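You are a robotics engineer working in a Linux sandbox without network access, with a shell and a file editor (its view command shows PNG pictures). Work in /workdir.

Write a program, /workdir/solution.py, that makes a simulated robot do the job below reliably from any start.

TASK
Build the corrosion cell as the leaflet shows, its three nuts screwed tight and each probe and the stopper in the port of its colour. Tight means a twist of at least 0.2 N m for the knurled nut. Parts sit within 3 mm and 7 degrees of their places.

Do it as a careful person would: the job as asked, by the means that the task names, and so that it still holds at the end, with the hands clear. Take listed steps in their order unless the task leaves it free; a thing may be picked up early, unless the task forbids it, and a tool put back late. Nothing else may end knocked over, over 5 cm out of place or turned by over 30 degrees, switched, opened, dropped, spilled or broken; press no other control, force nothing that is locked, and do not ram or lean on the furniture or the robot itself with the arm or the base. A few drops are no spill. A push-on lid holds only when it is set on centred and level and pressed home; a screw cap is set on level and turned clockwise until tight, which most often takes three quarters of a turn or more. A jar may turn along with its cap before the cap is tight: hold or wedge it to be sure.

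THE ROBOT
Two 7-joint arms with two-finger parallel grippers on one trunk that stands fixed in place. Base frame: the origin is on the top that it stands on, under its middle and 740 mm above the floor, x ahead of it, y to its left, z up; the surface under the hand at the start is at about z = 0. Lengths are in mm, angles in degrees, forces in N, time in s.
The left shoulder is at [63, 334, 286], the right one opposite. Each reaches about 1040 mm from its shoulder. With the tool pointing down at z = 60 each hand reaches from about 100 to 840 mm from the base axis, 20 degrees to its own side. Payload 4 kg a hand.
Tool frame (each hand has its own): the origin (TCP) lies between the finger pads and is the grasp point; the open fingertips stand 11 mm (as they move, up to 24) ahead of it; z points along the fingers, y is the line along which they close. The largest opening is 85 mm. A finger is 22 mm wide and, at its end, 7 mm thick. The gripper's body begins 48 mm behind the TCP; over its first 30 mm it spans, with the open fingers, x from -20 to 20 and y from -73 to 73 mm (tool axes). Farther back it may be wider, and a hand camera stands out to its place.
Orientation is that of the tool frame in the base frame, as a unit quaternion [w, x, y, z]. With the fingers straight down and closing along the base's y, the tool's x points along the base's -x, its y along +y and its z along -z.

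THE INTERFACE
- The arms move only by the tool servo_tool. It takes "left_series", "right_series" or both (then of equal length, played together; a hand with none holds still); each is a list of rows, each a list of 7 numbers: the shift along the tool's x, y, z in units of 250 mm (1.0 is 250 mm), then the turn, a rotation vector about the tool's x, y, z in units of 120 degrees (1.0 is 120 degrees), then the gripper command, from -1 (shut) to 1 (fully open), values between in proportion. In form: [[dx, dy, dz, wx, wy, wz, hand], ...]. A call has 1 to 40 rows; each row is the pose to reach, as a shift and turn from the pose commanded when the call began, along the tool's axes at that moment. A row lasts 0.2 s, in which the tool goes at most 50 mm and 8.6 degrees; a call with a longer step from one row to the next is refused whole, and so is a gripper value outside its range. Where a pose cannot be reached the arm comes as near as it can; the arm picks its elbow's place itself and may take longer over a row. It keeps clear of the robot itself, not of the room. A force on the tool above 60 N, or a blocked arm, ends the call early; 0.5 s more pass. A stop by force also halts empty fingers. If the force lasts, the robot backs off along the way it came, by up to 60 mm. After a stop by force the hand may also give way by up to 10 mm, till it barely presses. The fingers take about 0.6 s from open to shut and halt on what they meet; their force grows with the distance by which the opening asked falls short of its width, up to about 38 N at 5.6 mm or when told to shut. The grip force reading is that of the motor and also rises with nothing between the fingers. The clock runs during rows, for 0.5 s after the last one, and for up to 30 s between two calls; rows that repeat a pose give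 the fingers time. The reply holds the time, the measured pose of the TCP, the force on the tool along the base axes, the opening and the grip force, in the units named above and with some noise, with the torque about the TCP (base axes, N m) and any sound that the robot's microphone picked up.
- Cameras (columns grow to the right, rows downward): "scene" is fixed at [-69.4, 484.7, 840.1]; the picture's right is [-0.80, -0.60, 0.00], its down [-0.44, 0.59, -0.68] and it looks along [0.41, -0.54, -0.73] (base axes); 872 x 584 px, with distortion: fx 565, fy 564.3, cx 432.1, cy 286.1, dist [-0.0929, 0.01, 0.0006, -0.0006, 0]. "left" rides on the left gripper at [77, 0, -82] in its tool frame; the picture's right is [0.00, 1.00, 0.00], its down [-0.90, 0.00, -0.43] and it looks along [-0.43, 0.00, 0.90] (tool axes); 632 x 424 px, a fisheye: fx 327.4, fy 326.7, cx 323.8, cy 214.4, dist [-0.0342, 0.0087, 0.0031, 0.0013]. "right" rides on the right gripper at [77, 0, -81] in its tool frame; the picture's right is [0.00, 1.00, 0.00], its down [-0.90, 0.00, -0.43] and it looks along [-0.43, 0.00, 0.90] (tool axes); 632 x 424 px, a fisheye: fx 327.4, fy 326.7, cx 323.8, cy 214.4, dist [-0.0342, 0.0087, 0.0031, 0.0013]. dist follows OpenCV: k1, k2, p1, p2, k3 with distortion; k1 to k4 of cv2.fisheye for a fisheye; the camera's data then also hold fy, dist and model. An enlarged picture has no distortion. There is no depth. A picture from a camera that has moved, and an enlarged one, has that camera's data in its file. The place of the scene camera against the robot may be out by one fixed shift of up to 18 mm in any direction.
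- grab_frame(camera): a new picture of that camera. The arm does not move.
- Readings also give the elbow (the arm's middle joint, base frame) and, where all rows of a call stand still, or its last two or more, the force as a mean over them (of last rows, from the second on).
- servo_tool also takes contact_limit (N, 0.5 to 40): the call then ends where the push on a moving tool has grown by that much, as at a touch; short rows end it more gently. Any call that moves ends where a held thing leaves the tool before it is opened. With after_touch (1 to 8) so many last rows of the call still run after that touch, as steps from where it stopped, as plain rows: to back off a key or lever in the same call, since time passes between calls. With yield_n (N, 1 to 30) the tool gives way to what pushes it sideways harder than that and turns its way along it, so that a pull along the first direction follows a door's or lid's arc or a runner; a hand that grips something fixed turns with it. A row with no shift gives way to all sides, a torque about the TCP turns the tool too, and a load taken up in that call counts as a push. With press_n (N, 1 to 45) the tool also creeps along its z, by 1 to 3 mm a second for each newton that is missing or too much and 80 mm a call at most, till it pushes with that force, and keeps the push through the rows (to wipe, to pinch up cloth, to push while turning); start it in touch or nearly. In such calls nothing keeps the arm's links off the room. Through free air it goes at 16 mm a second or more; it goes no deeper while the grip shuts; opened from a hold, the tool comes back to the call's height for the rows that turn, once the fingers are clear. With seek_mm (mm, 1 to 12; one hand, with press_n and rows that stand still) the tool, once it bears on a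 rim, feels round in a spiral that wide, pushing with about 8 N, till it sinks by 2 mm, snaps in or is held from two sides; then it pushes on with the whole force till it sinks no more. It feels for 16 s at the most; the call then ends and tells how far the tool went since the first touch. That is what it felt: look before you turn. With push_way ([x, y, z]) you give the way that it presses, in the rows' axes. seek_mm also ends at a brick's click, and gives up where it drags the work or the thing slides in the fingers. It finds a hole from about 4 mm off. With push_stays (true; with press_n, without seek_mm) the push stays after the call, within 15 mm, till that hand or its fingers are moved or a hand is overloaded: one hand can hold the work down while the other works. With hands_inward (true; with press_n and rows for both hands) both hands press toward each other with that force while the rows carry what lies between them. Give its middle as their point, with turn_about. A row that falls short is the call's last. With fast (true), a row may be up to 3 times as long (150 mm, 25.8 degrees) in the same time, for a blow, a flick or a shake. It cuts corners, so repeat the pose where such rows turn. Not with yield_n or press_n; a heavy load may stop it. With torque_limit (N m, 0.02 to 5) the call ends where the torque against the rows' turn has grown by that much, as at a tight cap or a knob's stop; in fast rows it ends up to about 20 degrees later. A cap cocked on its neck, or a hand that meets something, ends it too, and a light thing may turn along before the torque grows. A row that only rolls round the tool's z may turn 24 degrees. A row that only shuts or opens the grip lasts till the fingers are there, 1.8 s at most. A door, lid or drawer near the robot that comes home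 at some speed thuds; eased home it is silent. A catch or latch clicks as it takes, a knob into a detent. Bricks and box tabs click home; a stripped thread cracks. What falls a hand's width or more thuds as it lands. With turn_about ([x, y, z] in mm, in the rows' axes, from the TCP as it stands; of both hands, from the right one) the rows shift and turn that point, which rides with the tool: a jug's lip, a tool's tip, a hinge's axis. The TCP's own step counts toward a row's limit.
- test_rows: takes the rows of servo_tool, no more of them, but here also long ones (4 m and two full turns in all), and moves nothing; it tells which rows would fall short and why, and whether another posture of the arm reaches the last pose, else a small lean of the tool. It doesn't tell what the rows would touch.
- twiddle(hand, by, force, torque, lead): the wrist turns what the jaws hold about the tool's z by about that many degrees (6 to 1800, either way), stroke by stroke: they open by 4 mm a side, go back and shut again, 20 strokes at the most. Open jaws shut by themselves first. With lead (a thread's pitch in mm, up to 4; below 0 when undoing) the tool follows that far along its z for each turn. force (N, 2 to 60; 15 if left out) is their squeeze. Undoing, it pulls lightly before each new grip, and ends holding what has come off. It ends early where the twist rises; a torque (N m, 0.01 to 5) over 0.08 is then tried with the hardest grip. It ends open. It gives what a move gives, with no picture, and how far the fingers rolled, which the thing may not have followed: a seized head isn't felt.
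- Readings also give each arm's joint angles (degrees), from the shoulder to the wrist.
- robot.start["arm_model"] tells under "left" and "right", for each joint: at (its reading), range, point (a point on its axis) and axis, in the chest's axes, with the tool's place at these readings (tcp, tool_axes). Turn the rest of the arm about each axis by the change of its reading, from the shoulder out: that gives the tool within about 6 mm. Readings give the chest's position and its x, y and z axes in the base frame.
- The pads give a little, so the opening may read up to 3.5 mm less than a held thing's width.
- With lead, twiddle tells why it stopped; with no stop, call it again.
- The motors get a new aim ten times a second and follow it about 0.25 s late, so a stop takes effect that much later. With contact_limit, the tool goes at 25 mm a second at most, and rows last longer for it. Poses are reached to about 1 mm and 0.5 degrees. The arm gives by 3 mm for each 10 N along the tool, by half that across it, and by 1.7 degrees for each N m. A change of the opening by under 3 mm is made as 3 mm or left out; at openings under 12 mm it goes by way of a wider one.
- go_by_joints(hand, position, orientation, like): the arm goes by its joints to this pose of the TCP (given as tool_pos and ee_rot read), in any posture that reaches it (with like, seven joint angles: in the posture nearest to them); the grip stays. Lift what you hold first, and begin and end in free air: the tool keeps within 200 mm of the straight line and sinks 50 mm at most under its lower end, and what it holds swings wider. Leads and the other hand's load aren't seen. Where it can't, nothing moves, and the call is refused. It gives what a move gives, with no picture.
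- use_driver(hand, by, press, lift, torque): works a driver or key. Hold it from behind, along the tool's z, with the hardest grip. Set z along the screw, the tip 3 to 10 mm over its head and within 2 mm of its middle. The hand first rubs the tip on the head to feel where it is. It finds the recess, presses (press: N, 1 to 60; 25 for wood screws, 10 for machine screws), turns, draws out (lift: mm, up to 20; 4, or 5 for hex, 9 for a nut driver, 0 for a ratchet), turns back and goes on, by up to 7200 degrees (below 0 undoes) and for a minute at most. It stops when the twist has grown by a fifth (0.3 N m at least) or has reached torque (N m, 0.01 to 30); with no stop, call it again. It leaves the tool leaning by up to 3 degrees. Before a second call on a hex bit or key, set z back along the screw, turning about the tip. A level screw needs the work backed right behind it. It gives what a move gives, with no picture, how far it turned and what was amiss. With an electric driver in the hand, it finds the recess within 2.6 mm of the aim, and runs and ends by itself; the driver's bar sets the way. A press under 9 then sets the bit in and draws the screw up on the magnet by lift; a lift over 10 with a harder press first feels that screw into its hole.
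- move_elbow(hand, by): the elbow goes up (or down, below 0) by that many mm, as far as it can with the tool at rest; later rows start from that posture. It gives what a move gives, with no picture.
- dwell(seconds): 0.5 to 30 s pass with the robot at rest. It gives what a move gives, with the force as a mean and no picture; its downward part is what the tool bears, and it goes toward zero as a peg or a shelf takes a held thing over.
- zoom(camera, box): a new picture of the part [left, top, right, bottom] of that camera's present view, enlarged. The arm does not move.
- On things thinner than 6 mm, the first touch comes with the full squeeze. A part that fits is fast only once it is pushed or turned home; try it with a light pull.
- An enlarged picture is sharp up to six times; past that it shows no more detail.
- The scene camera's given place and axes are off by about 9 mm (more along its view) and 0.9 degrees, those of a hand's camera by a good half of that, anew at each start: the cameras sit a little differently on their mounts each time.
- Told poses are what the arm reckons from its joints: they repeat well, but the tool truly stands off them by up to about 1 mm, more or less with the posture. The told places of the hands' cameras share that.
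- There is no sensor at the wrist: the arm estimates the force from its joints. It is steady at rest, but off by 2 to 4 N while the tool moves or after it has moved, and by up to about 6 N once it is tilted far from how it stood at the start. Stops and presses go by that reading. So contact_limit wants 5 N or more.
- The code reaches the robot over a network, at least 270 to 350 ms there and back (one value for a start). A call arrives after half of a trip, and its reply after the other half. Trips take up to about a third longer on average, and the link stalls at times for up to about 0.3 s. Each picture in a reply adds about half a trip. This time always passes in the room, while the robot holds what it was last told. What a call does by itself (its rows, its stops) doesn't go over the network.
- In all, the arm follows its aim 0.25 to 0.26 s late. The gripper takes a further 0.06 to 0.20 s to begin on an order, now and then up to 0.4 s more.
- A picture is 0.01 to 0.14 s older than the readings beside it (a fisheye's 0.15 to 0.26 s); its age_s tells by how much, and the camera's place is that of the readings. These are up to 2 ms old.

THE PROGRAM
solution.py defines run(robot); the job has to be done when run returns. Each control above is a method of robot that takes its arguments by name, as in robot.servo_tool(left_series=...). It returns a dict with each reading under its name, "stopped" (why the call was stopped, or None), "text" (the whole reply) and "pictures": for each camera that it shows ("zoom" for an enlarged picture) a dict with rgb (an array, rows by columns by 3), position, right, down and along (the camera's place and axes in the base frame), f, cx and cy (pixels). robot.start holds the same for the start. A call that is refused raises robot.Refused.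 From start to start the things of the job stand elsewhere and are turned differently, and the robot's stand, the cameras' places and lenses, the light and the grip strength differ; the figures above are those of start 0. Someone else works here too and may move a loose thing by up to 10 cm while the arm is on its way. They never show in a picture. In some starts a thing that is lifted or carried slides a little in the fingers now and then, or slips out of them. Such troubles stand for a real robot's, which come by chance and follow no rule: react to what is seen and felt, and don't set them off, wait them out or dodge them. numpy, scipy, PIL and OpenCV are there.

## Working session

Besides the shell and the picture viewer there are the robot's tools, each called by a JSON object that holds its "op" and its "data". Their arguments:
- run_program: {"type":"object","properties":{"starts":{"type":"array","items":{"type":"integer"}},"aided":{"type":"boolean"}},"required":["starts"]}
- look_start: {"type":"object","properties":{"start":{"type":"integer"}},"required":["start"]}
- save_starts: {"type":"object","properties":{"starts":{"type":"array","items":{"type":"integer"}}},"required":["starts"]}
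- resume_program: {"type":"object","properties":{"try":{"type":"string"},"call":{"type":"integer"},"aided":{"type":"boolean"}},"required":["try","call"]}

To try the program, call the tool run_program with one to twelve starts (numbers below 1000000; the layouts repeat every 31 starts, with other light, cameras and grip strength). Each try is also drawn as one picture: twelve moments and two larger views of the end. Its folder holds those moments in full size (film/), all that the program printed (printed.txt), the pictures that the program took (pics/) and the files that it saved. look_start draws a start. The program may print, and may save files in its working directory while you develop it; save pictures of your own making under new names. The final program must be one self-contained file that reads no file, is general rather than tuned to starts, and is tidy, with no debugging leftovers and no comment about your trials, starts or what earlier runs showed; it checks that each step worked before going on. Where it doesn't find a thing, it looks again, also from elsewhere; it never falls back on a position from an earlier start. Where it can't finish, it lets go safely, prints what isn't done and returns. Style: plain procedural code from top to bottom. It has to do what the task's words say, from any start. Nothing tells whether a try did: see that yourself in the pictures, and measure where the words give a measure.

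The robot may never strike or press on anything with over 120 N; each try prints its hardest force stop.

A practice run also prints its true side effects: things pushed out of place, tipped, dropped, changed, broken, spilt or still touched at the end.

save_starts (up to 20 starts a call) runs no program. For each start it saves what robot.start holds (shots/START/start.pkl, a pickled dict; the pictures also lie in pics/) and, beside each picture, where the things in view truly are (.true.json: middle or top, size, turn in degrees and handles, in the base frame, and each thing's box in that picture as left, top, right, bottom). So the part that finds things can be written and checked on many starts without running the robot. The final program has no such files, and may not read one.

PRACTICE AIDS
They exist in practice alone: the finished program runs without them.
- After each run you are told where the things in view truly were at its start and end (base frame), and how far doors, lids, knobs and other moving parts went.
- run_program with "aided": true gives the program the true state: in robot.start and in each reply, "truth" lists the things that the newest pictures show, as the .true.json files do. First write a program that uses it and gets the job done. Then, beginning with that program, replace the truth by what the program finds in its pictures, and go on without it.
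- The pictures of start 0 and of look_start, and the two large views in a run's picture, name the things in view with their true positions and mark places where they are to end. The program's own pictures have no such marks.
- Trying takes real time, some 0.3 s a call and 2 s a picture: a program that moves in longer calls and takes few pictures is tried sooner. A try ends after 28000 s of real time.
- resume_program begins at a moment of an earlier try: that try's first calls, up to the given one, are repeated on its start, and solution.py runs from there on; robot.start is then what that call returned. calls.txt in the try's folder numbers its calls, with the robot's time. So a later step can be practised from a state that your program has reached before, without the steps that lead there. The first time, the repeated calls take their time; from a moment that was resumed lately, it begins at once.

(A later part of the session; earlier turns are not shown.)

```bash
cd /workdir && ls -la . src dev runs | head -120
```

```text
.:
total 76
drwxr-xr-x  8 agent agent  4096 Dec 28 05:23 .
drwxr-xr-x 22 root  root   4096 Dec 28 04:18 ..
drwxr-xr-x  2 agent agent  4096 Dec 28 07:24 dev
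drwxr-xr-x  2 agent agent  4096 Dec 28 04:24 pics
drwxr-xr-x 27 agent agent  4096 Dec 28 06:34 runs
drwxr-xr-x 22 agent agent  4096 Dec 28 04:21 shots
-rw-r--r--  1 agent agent 39373 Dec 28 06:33 solution.py
drwxr-xr-x  2 agent agent  4096 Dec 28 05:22 src
drwxr-xr-x  3 agent agent  4096 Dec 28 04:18 start0

dev:
total 108
drwxr-xr-x 2 agent agent 4096 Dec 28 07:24 .
drwxr-xr-x 8 agent agent 4096 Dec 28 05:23 ..
-rw-r--r-- 1 agent agent  706 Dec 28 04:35 a1.py
-rw-r--r-- 1 agent agent 2639 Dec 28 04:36 a2.py
-rw-r--r-- 1 agent agent 2000 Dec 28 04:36 a3.py
-rw-r--r-- 1 agent agent  681 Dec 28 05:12 a4.py
-rw-r--r-- 1 agent agent 1313 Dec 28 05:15 a5.py
-rw-r--r-- 1 agent agent  832 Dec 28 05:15 a6.py
-rw-r--r-- 1 agent agent 2576 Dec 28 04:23 base.py
-rw-r--r-- 1 agent agent 1245 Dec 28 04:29 chk.py
-rw-r--r-- 1 agent agent 3968 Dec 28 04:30 exp1.py
-rw-r--r-- 1 agent agent 3310 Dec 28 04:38 exp2.py
-rw-r--r-- 1 agent agent 2151 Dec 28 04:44 exp3.py
-rw-r--r-- 1 agent agent 2420 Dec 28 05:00 exp4.py
-rw-r--r-- 1 agent agent 1437 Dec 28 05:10 exp5.py
-rw-r--r-- 1 agent agent 1921 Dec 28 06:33 exp6.py
-rw-r--r-- 1 agent agent 2130 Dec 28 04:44 expc.py
-rw-r--r-- 1 agent agent 3005 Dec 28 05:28 log.py
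-rw-r--r-- 1 agent agent  711 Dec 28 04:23 mont.py
-rw-r--r-- 1 agent agent 2130 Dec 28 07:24 off.py
-rw-r--r-- 1 agent agent 4031 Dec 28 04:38 p1_motion.py
-rw-r--r-- 1 agent agent 1039 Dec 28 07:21 show.py
-rw-r--r-- 1 agent agent  736 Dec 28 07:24 t_cal.py
-rw-r--r-- 1 agent agent  960 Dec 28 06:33 t_nut.py
-rw-r--r-- 1 agent agent  646 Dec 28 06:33 t_nut2.py
-rw-r--r-- 1 agent agent 1346 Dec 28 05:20 t_plan.py
-rw-r--r-- 1 agent agent 1069 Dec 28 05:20 truth.py

runs:
total 108
drwxr-xr-x 27 agent agent 4096 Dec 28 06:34 .
drwxr-xr-x  8 agent agent 4096 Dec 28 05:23 ..
drwxr-xr-x  4 agent agent 4096 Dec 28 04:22 002_start0
drwxr-xr-x  4 agent agent 4096 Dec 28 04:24 003_start0
drwxr-xr-x  4 agent agent 4096 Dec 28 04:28 004_start0
drwxr-xr-x  4 agent agent 4096 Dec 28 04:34 005_start0
drwxr-xr-x  4 agent agent 4096 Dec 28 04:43 006_start0
drwxr-xr-x  4 agent agent 4096 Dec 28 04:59 007_start0
drwxr-xr-x  4 agent agent 4096 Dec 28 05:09 008_start0
drwxr-xr-x  4 agent agent 4096 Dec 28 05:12 009_start0
drwxr-xr-x  4 agent agent 4096 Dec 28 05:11 009_start1
drwxr-xr-x  4 agent agent 4096 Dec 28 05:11 009_start3
drwxr-xr-x  4 agent agent 4096 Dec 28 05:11 009_start6
drwxr-xr-x  4 agent agent 4096 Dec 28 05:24 010_start1
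drwxr-xr-x  4 agent agent 4096 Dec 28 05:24 010_start12
drwxr-xr-x  4 agent agent 4096 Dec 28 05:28 010_start3
drwxr-xr-x  4 agent agent 4096 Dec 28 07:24 011_start1
drwxr-xr-x  4 agent agent 4096 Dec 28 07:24 011_start10
drwxr-xr-x  4 agent agent 4096 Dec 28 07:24 011_start11
drwxr-xr-x  4 agent agent 4096 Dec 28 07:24 011_start12
drwxr-xr-x  4 agent agent 4096 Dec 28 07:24 011_start14
drwxr-xr-x  4 agent agent 4096 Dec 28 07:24 011_start18
drwxr-xr-x  4 agent agent 4096 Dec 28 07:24 011_start2
drwxr-xr-x  4 agent agent 4096 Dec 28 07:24 011_start3
drwxr-xr-x  4 agent agent 4096 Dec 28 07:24 011_start6
drwxr-xr-x  4 agent agent 4096 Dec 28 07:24 011_start7
drwxr-xr-x  4 agent agent 4096 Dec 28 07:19 012_start7

src:
total 68
drwxr-xr-x 2 agent agent  4096 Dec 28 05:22 .
drwxr-xr-x 8 agent agent  4096 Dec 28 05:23 ..
-rw-r--r-- 1 agent agent  4392 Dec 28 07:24 p0_head.py
-rw-r--r-- 1 agent agent  6151 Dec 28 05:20 p1_motion.py
-rw-r--r-- 1 agent agent  9470 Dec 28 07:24 p2_plan.py
-rw-r--r-- 1 agent agent 15056 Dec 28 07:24 p3_camera.py
-rw-r--r-- 1 agent agent  3798 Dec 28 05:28 p4_aided.py
-rw-r--r-- 1 agent agent 10272 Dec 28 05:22 p5_task.py
```

```bash
cd /workdir && cat src/p0_head.py src/p1_motion.py
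```

```text
"""Builds the corrosion cell: disc, cap, tube, lid, three nuts, then the probes and the stopper.

Lengths are in mm and angles in degrees, in the base frame unless noted. A hand's heading is the
bearing of its camera side; its lean tips the wrist toward that side. A thing's place is the middle
of its foot (for a probe, of the foot of its handle).
"""
import math
import re
from types import SimpleNamespace

import cv2
import numpy as np
from scipy import ndimage
from scipy.optimize import least_squares
from scipy.spatial import ConvexHull
from scipy.spatial.transform import Rotation

# The robot.
HANDS = ("left", "right")
SIDE = {"left": 1, "right": -1}
SHOULDER = {"left": np.array([60.0, 330.0, 286.0]), "right": np.array([60.0, -330.0, 286.0])}
UPPER_ARM, FOREARM, WRIST_TO_TCP = 420.8, 314.3, 309.4
CAMERA_PLACE = np.array([77.0, 0.0, -81.7])
CAMERA_AXES = Rotation.from_matrix([[0, -0.9026, -0.4305], [1, 0, 0], [0, -0.4305, 0.9026]]).as_matrix()
UP = np.array([0.0, 0.0, 1.0])
TRAVEL_HEIGHT = 330.0

# The kit. width: between the pads; gap: from the foot up to the fingertips; wall: from the axis to the grip.
SHAPES = {
    "disc": SimpleNamespace(radius=20.0, height=14.0, width=40.0, gap=6.5, wall=0.0),
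    "cap": SimpleNamespace(radius=25.5, height=12.0, width=51.5, gap=3.0, wall=0.0),
    "tube": SimpleNamespace(radius=54.5, height=80.0, width=5.0, gap=56.0, wall=52.3),
    "lid": SimpleNamespace(radius=83.0, height=30.0, width=27.3, gap=14.0, wall=0.0),
    "nut": SimpleNamespace(radius=13.0, height=16.0, width=26.5, gap=3.0, wall=0.0),
    "probe": SimpleNamespace(radius=8.5, height=26.0, width=16.8, gap=5.0, wall=0.0),
}
SEAT_HEIGHT = {"disc": 14.0, "cap": 19.0, "tube": 14.0, "lid": 94.0, "nut": 110.0}
PLATE_HALF, PLATE_TOP, RING_RADIUS, RING_TOP = 85.0, 14.0, 24.7, 17.3
STUD_RADIUS, STUD_BEARINGS, STUD_TOP = 68.5, (90.0, 200.0, 340.0), 121.0
LID_THICKNESS, LID_FLAT, BOSS_RADIUS, PORT_RADIUS = 10.0, 66.0, 13.5, 36.0
PAINT_RADIUS, STUD_HOLE, TUBE_BORE = 12.4, 4.0, 50.0
BORES = {"cap": 11.5, "nut": 3.0}
HOLDER_HALF, HOLDER_TOP = (82.0, 55.0), 100.0
SLOTS = [(x, y) for y in (-26.0, 26.0) for x in (-56.5, 0.0, 56.5)]
LEAFLET_HALF, LEAFLET_DEPTH, LEAFLET_TOP = 210.0, 193.0, 265.0
NUTS = ("first nut", "second nut", "third nut")
# In the leaflet's order: colour, length of rod under the handle, bearing of the port on the lid (None: the boss).
PROBES = {
    "reference electrode": ("blue", 86.0, None),
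    "first graphite electrode": ("red", 62.0, 18.0),
    "second graphite electrode": ("red", 62.0, 162.0),
    "port stopper": ("black", 16.0, 306.0),
    "temperature probe": ("yellow", 54.0, 234.0),
    "gas tube": ("green", 70.0, 90.0),
}

state = SimpleNamespace()


class Unfinished(Exception):
    """The job cannot go on."""


# ---------------------------------------------------------------- geometry

def turn(axis, degrees):
    return Rotation.from_rotvec(np.asarray(axis, float) * degrees, degrees=True).as_matrix()


def rotvec(R):
    return Rotation.from_matrix(R).as_rotvec(degrees=True)


def wrap(degrees):
    return (degrees + 180.0) % 360.0 - 180.0


def bearing(v):
    return math.degrees(math.atan2(v[1], v[0]))


def spoke(degrees):
    """Level unit vectors at these bearings."""
    a = np.radians(degrees)
    return np.stack([np.cos(a), np.sin(a), np.zeros_like(a)], -1)


def apart(a, b):
    """Distance as seen from above."""
    return math.hypot(a[0] - b[0], a[1] - b[1])


def circle(radius, z, count):
    return radius * spoke(np.arange(count) * 360.0 / count) + z * UP


def drum(radius, low, high, count):
    return np.vstack([circle(radius, low, count), circle(radius, high, count)])


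def lid_rim(z, count):
    return np.maximum(circle(SHAPES["lid"].radius, z, count), [-math.inf, -LID_FLAT, -math.inf])


def grid(xs, ys, zs):
    return np.stack(np.meshgrid(xs, ys, zs, indexing="ij"), -1).reshape(-1, 3).astype(float)


def new_thing(kind, at, yaw=0.0):
    return SimpleNamespace(kind=kind, at=np.array(at, float), axes=turn(UP, yaw))


def copy_of(thing):
    return SimpleNamespace(**vars(thing))


def yaw_of(thing):
    return bearing(thing.axes[:, 0])


def tilt_of(thing):
    return math.degrees(math.acos(np.clip(thing.axes[2, 2], -1, 1)))


def on(thing, points):
    """Points given in a thing's own frame, in the base frame."""
    return thing.at + np.asarray(points, float) @ thing.axes.T


# ---------------------------------------------------------------- moving the arms

def tool_axes(heading, lean=0.0):
    return turn(UP, heading) @ np.diag([1.0, -1.0, -1.0]) @ turn([0, 1, 0], -lean)


def heading_of(R):
    return bearing(R[:, 1]) + 90.0


def fingertip(width):
    """How far the fingertips stand ahead of the TCP at this opening."""
    return math.sqrt(57.5 ** 2 - (width / 2 - 5.5) ** 2) - 33.0


def posture(hand, p, R):
    """Joint angles that put the tool there with the elbow up."""
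    wrist = p - WRIST_TO_TCP * R[:, 2] - SHOULDER[hand]
    d, azimuth = np.linalg.norm(wrist), bearing(wrist)
    a, b = UPPER_ARM, FOREARM
    elbow = math.degrees(math.acos(np.clip((d * d - a * a - b * b) / (2 * a * b), -1, 1)))
    pitch = math.degrees(math.acos(wrist[2] / d) - math.acos(np.clip((a * a + d * d - b * b) / (2 * a * d), -1, 1)))
    M = (turn(UP, azimuth) @ turn([0, 1, 0], pitch + elbow)).T @ R @ turn(UP, 180)
    roll = (bearing(M[:, 2]) + 90) % 180 - 90
    M = turn(UP, -roll) @ M
    bend, spin = math.degrees(math.atan2(M[0, 2], M[2, 2])), math.degrees(math.atan2(M[1, 0], M[1, 1]))
    s = SIDE[hand]
    return np.array([-s * azimuth, pitch, 0.0, elbow, s * roll, bend, s * spin])


def ask(method, **arguments):
    reply = getattr(state.robot, method)(**arguments)
    if "clock" in reply:
        state.now = reply
    return reply


def tool_pose(hand):
    w, x, y, z = state.now[hand + "_ee_rot"]
    return np.array(state.now[hand + "_tool_pos"], float), Rotation.from_quat([x, y, z, w]).as_matrix()


def track(hand, p, R, sure):
    """Keeps up the estimate of the pose last commanded, from which the next rows count."""
    measured_p, measured_R = tool_pose(hand)
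    shift, twist = measured_p - p, rotvec(measured_R @ R.T)
    if not sure or np.linalg.norm(shift) > 1.5 or np.linalg.norm(twist) > 0.8:
        state.aim[hand], state.trust[hand] = (measured_p, measured_R), 1
        return
    n = state.trust[hand] = min(state.trust[hand] + 1, 4)
    state.aim[hand] = (p + shift / n, turn(twist, 1 / n) @ R)


def rows_to(hand, poses):
    p0, R0 = state.aim[hand]
    return np.array([[*(R0.T @ (p - p0) / 250), *(rotvec(R0.T @ R) / 120), state.grip[hand]] for p, R in poses]).tolist()


def play(hand, poses, **options):
    for first in range(0, len(poses), 40):
        chunk = poses[first:first + 40]
        reply = ask("servo_tool", **{hand + "_series": rows_to(hand, chunk)}, **options)
        track(hand, *chunk[-1], sure=not reply["stopped"] and "press_n" not in options)
        if reply["stopped"]:
            break
    return reply


def move(hand, p, R=None, step=30.0, **options):
    """Goes in a straight line."""
    p0, R0 = state.aim[hand]
    p, R = np.asarray(p, float), R0 if R is None else R
    twist = rotvec(R @ R0.T)
    n = max(1, math.ceil(np.linalg.norm(p - p0) / step), math.ceil(np.linalg.norm(twist) / 7))
    poses = [(p0 + (p - p0) * k / n, turn(twist, k / n) @ R0) for k in range(1, n + 1)]
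    return play(hand, poses + poses[-1:], **options)


def roll(hand, degrees, sink=0.0, step=22.5, **options):
    """Turns the tool about its own axis, clockwise as seen from the wrist; gives the angle turned."""
    p, R = state.aim[hand]
    before = heading_of(tool_pose(hand)[1])
    n = max(1, math.ceil(abs(degrees) / step))
    rows = [[0, 0, sink * k / n / 250, 0, 0, degrees * k / n / 120, state.grip[hand]] for k in range(1, n + 1)]
    reply = ask("servo_tool", **{hand + "_series": rows}, **options)
    track(hand, p + sink * R[:, 2], R @ turn(UP, degrees), sure=not reply["stopped"])
    return degrees / 2 + wrap(before - heading_of(tool_pose(hand)[1]) - degrees / 2)


def set_opening(hand, width):
    state.grip[hand] = float(np.clip(width / 42.5 - 1, -1, 1))
    return play(hand, [state.aim[hand]] * 2)


def opening(hand):
    return float(state.now[hand + "_width"])


def around(hand, outward, radius, z, twist=0.0, lean=0.0):
    """A pose in polar terms about the hand's shoulder; outward is the angle away from the other arm."""
    azimuth = outward * SIDE[hand]
    return SHOULDER[hand] * [1, 1, 0] + radius * spoke(azimuth) + z * UP, tool_axes(azimuth + twist, lean)


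def swing(hand, p, R):
    """Goes by the joints, which also puts the elbow up again. Both ends must be high in free air."""
    x, y, z, w = Rotation.from_matrix(R).as_quat().tolist()
    try:
        reply = ask("go_by_joints", hand=hand, position=p.tolist(), orientation=[w, x, y, z], like=posture(hand, p, R).tolist())
    except state.robot.Refused:
        return False
    state.trust[hand] = 4
    track(hand, p, R, sure=not reply["stopped"])
    return np.linalg.norm(tool_pose(hand)[0] - p) < 10


def overhead(hand, p, R, way):
    """The place at travelling height from which the tool comes down to p, within the arm's reach."""
    top = p + way * max(0.0, TRAVEL_HEIGHT - p[2]) / way[2]
    wrist = top - WRIST_TO_TCP * R[:, 2] - SHOULDER[hand]
    excess = math.hypot(wrist[0], wrist[1]) - math.sqrt(max(715.0 ** 2 - wrist[2] ** 2, 0.0))
    return top - max(0.0, excess) * spoke(bearing(wrist))


def rise(hand):
    p, R = state.aim[hand]
    if p[2] < TRAVEL_HEIGHT - 5:
        move(hand, overhead(hand, p, R, state.way[hand]), step=40)


def park(hand):
    if not state.parked[hand]:
        rise(hand)
        state.parked[hand] = swing(hand, *around(hand, 40, 350, 420))


def travel(hand, p, R, way=UP):
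    """Goes up, over everything on the table, and down along way to the pose. The other arm stands aside."""
    park(HANDS[1 - HANDS.index(hand)])
    rise(hand)
    state.parked[hand] = False
    top = overhead(hand, p, R, way)
    if not swing(hand, top, R) and not (swing(hand, *around(hand, -10, 380, 400)) and swing(hand, top, R)):
        return False
    state.way[hand] = way
    if np.linalg.norm(top - p) > 1:
        move(hand, p, R, step=40)
    return np.linalg.norm(tool_pose(hand)[0] - p) < 10


def reaches(hand, p, R):
    """Asks the robot whether a straight line from here ends at that pose."""
    reply = ask("test_rows", **{hand + "_series": rows_to(hand, [(p, R)])})
    return "fall short" not in reply["text"]
```

```bash
cd /workdir && cat src/p2_plan.py
```

```text
# ---------------------------------------------------------------- choosing grips that reach and touch nothing

def beads(points, radius=0.0):
    points = np.asarray(points, float)
    return np.column_stack([points, np.full(len(points), radius)])


def body(thing):
    """A thing's upper surface, as beads: rows of x, y, z and radius."""
    if thing.kind == "base":
        side = np.linspace(-PLATE_HALF, PLATE_HALF, 15)
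        studs = [STUD_RADIUS * spoke(a) + z * UP for a in STUD_BEARINGS for z in np.arange(STUD_TOP - 3, 14, -6)]
        parts = [beads(grid(side, side, [PLATE_TOP])), beads(circle(58.5, 22, 60), 3), beads(studs, 3)]
    elif thing.kind == "holder":
        x, y = HOLDER_HALF
        parts = [beads(grid(np.linspace(-x, x, 21), np.linspace(-y, y, 15), [HOLDER_TOP])),
                 beads(grid(np.linspace(-x, x, 15), [-y, y], [20, 40, 60, 80])),
                 beads(grid([-x, x], np.linspace(-y, y, 11), [20, 40, 60, 80]))]
    elif thing.kind == "leaflet":
        panel = grid(np.linspace(-LEAFLET_HALF, LEAFLET_HALF, 29), np.linspace(0, LEAFLET_DEPTH, 23), [0])
        parts = [beads(panel + np.outer(panel[:, 1], UP) * LEAFLET_TOP / LEAFLET_DEPTH, 6)]
    elif thing.kind == "lid":
        rim = lid_rim(LID_THICKNESS, 60)
        parts = [beads(rim), beads(rim * [0.6, 0.6, 1]), beads(circle(BOSS_RADIUS, SHAPES["lid"].height, 12))]
    else:
        shape = SHAPES[thing.kind]
        top = shape.height + (8 if thing.kind == "probe" else 0)
        parts = [beads(circle(shape.radius, z, int(shape.radius) + 4)) for z in np.arange(top, 0, -20)]
    rows = np.vstack(parts)
    return np.column_stack([on(thing, rows[:, :3]), rows[:, 3]])


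def robot_body():
    """The trunk between the arms, and the arms' own columns."""
    pole = np.linspace([0, 0, 105], [-180, 0, 800], 50)
    plate = grid(np.linspace(-118, 76, 21), np.linspace(-32, 32, 7), [88, 112])
    parts = [beads(pole, 21), beads(plate, 3), beads(grid([0], [0], np.arange(0, 70, 10)), 54)]
    for x, y, z in SHOULDER.values():
        parts += [beads(grid([x], [y], np.arange(0, z, 15)), 56), beads([[x, y, z]], 80)]
    return np.vstack(parts)


def obstacles(without=()):
    return np.vstack([robot_body()] + [body(thing) for name, thing in state.things.items() if name not in without])


def hand_boxes(width):
    """The hand in its own frame, as the low and high corners of boxes."""
    half, tip = width / 2, fingertip(width)
    span = 64 + width / 8
    return np.array([
        [[-11, half, tip - 45], [11, half + 13, tip]],
        [[-11, -half - 13, tip - 45], [11, -half, tip]],
        [[-19, -half - 33, -60], [19, half + 33, tip - 41]],
        [[-20, -span, -100], [20, span, -55]],
        [[-38, -42, -330], [38, 42, -82]],
        [[-54, -20, -118], [-30, 20, -82]],
        [[30, -16, -125], [104, 16, -78]],
        [[30, -50, -165], [82, 50, -138]],
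    ], float)


def clearance(p, R, width, way, rows):
    """The least distance from the hand to these beads as it comes down along way to the pose."""
    boxes = hand_boxes(width)
    lowest = p[2] + np.minimum(boxes[:, 0] * R[2], boxes[:, 1] * R[2]).sum(1)
    if lowest[2:].min() < lowest[:2].min() + 15:
        return -1.0
    rows = rows[rows[:, 2] + rows[:, 3] > lowest.min() - 1]
    least = 40.0
    for back in (0, 35, 80, 140, 210, 290):
        local = (rows[:, :3] - p - back * way) @ R
        near = (np.abs(local - [25, 0, -153]) < np.array([80, 76, 178]) + rows[:, 3:] + least).all(1)
        if near.any():
            outside = np.maximum(np.maximum(boxes[:, :1] - local[near], local[near] - boxes[:, 1:]), 0)
            least = min(least, (np.linalg.norm(outside, axis=2) - rows[near, 3]).min())
    return least


def strain(hand, p, R):
    """How awkward a pose is for the arm; infinite where it is out of reach."""
    distance = np.linalg.norm(p - WRIST_TO_TCP * R[:, 2] - SHOULDER[hand])
    if not 262 < distance < 700:
        return math.inf
    swing_angle, _, _, _, twist, bend, spin = np.abs(posture(hand, p, R))
    if swing_angle > 150 or bend > 110 or spin > 140:
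        return math.inf
    return (spin / 60) ** 2 + (twist / 40) ** 2 + max(0, 310 - distance) / 5 + max(0, distance - 630) / 5


def pose_cost(hand, p, R, width, way, rows):
    cost = strain(hand, p, R)
    if math.isinf(cost):
        return cost
    room = clearance(p, R, width, way, rows)
    return math.inf if room < 3 else cost + 60 / room


def grip_pose(kind, at, heading, lean=0.0, side=1):
    """Where the tool stands when it holds a thing of this kind at that place."""
    shape, R = SHAPES[kind], tool_axes(heading, lean)
    gap = 3.0 if kind == "disc" and lean else shape.gap
    rise_of_corner = 8 * math.cos(math.radians(lean)) + 11 * abs(math.sin(math.radians(lean)))
    pinch = at + side * shape.wall * R[:, 1] + (gap + rise_of_corner) * UP
    return pinch - (fingertip(shape.width) - 8) * R[:, 2], R


def way_in(kind, at, R):
    """Things on the table are approached along the fingers, everything else from straight above."""
    return -R[:, 2] if kind != "probe" and at[2] < 5 else UP


def heading_costs(hand, kind, at, headings, lean, side, spare, rows):
    rows = rows[np.hypot(*(rows[:, :2] - at[:2]).T) < 260 + 8 * abs(lean)]
    costs = []
    for heading in headings:
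        p, R = grip_pose(kind, at, heading, lean, side)
        costs.append(pose_cost(hand, p, R, SHAPES[kind].width + spare, way_in(kind, at, R), rows))
    return np.array(costs)


def plan_carry(name, goal, hands, leans, shunned):
    """The cheapest way for one hand to take a thing and set it down at goal, or None."""
    thing, rows = state.things[name], obstacles([name])
    headings = np.arange(-180.0, 180.0, 10.0)
    keyed = thing.kind == "lid" and goal.yaw is not None
    swivel = wrap(goal.yaw - thing.yaw) if keyed else 0.0
    best = None
    for lean in leans:
        if best and best.cost < abs(lean) + 12:
            break
        for hand in hands:
            for side in (1, -1) if SHAPES[thing.kind].wall else (1,):
                take = heading_costs(hand, thing.kind, thing.at, headings, lean, side, 20, rows)
                for earlier in shunned:
                    if (earlier.hand, earlier.lean) == (hand, lean):
                        take[np.abs(wrap(headings - earlier.take)) < 25] += 15
                if np.isinf(take).all():
                    continue
                leave = heading_costs(hand, thing.kind, goal.at, headings + swivel, lean, side, 12, rows)
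                i = np.argmin(take + leave if keyed else take)
                j = i if keyed else np.argmin(leave)
                cost = take[i] + leave[j] + abs(lean)
                if cost < (best.cost if best else math.inf):
                    best = SimpleNamespace(hand=hand, lean=lean, side=side, take=headings[i], leave=headings[j] + swivel,
                                           goal=goal, cost=cost)
    return best


def resting_places(name):
    """Bare places on the table where a thing can be put down and taken again, the roomiest first."""
    rows, radius = obstacles([name]), SHAPES[state.things[name].kind].radius
    rows = rows[rows[:, 2] - rows[:, 3] < 200]
    places = []
    for at in grid(np.arange(130, 521, 20), np.arange(-400, 401, 20), [0]):
        room = (np.hypot(*(rows[:, :2] - at[:2]).T) - rows[:, 3]).min() - radius
        reach = [apart(at, SHOULDER[hand]) for hand in HANDS]
        if room > 15 and max(reach) < 660 and min(reach) > 200 and is_table(at, radius + 15):
            places.append((min(room, 90) - 0.1 * abs(min(reach) - 400), at))
    chosen = []
    for _, at in sorted(places, key=lambda place: -place[0]):
        if all(apart(at, other) > 50 for other in chosen):
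            chosen.append(at)
    return chosen[:8]


def plan_move(name, goal, shunned):
    """Plans the way to the seat; where no upright grip does it, the way to a resting place on the table."""
    thing = state.things[name]
    if thing.kind == "probe":
        return plan_carry(name, goal, HANDS, (0, 8, -8, 15, -15, 22, -22), shunned)
    best = plan_carry(name, goal, HANDS, (0,), shunned)
    if best and best.cost < 35:
        return best
    start = thing.at
    for at in resting_places(name):
        thing.at = at
        onward = plan_carry(name, goal, HANDS, (0,), ())
        thing.at = start
        if onward and onward.cost + 15 < (best.cost if best else math.inf):
            rest = SimpleNamespace(at=at, yaw=None, seat=False)
            first = plan_carry(name, rest, HANDS, (0, 15, -15, 25, -25, 35, 45), shunned)
            if first and (not best or first.cost + 15 < best.cost + abs(first.lean)):
                return first
    return best


def plan_stance(name):
    """The hand, the middle heading and the sweep to either side with which a nut on its stud can be turned."""
    nut, rows = state.things[name], obstacles([name])
    headings = np.arange(-180.0, 180.0, 10.0)
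    costs = {hand: heading_costs(hand, "nut", nut.at, headings, 0, 1, 16, rows) for hand in HANDS}
    options = []
    for hand in HANDS:
        for steps in (9, 7, 5, 3):
            worst = ndimage.maximum_filter1d(costs[hand], 2 * steps + 1, mode="wrap")
            options.append((worst.min() + 4 * (9 - steps), hand, headings[np.argmin(worst)], 10.0 * steps))
    cost, hand, heading, sweep = min(options)
    if math.isinf(cost):
        raise Unfinished(f"no hand can turn the {name}")
    return hand, heading, sweep
```

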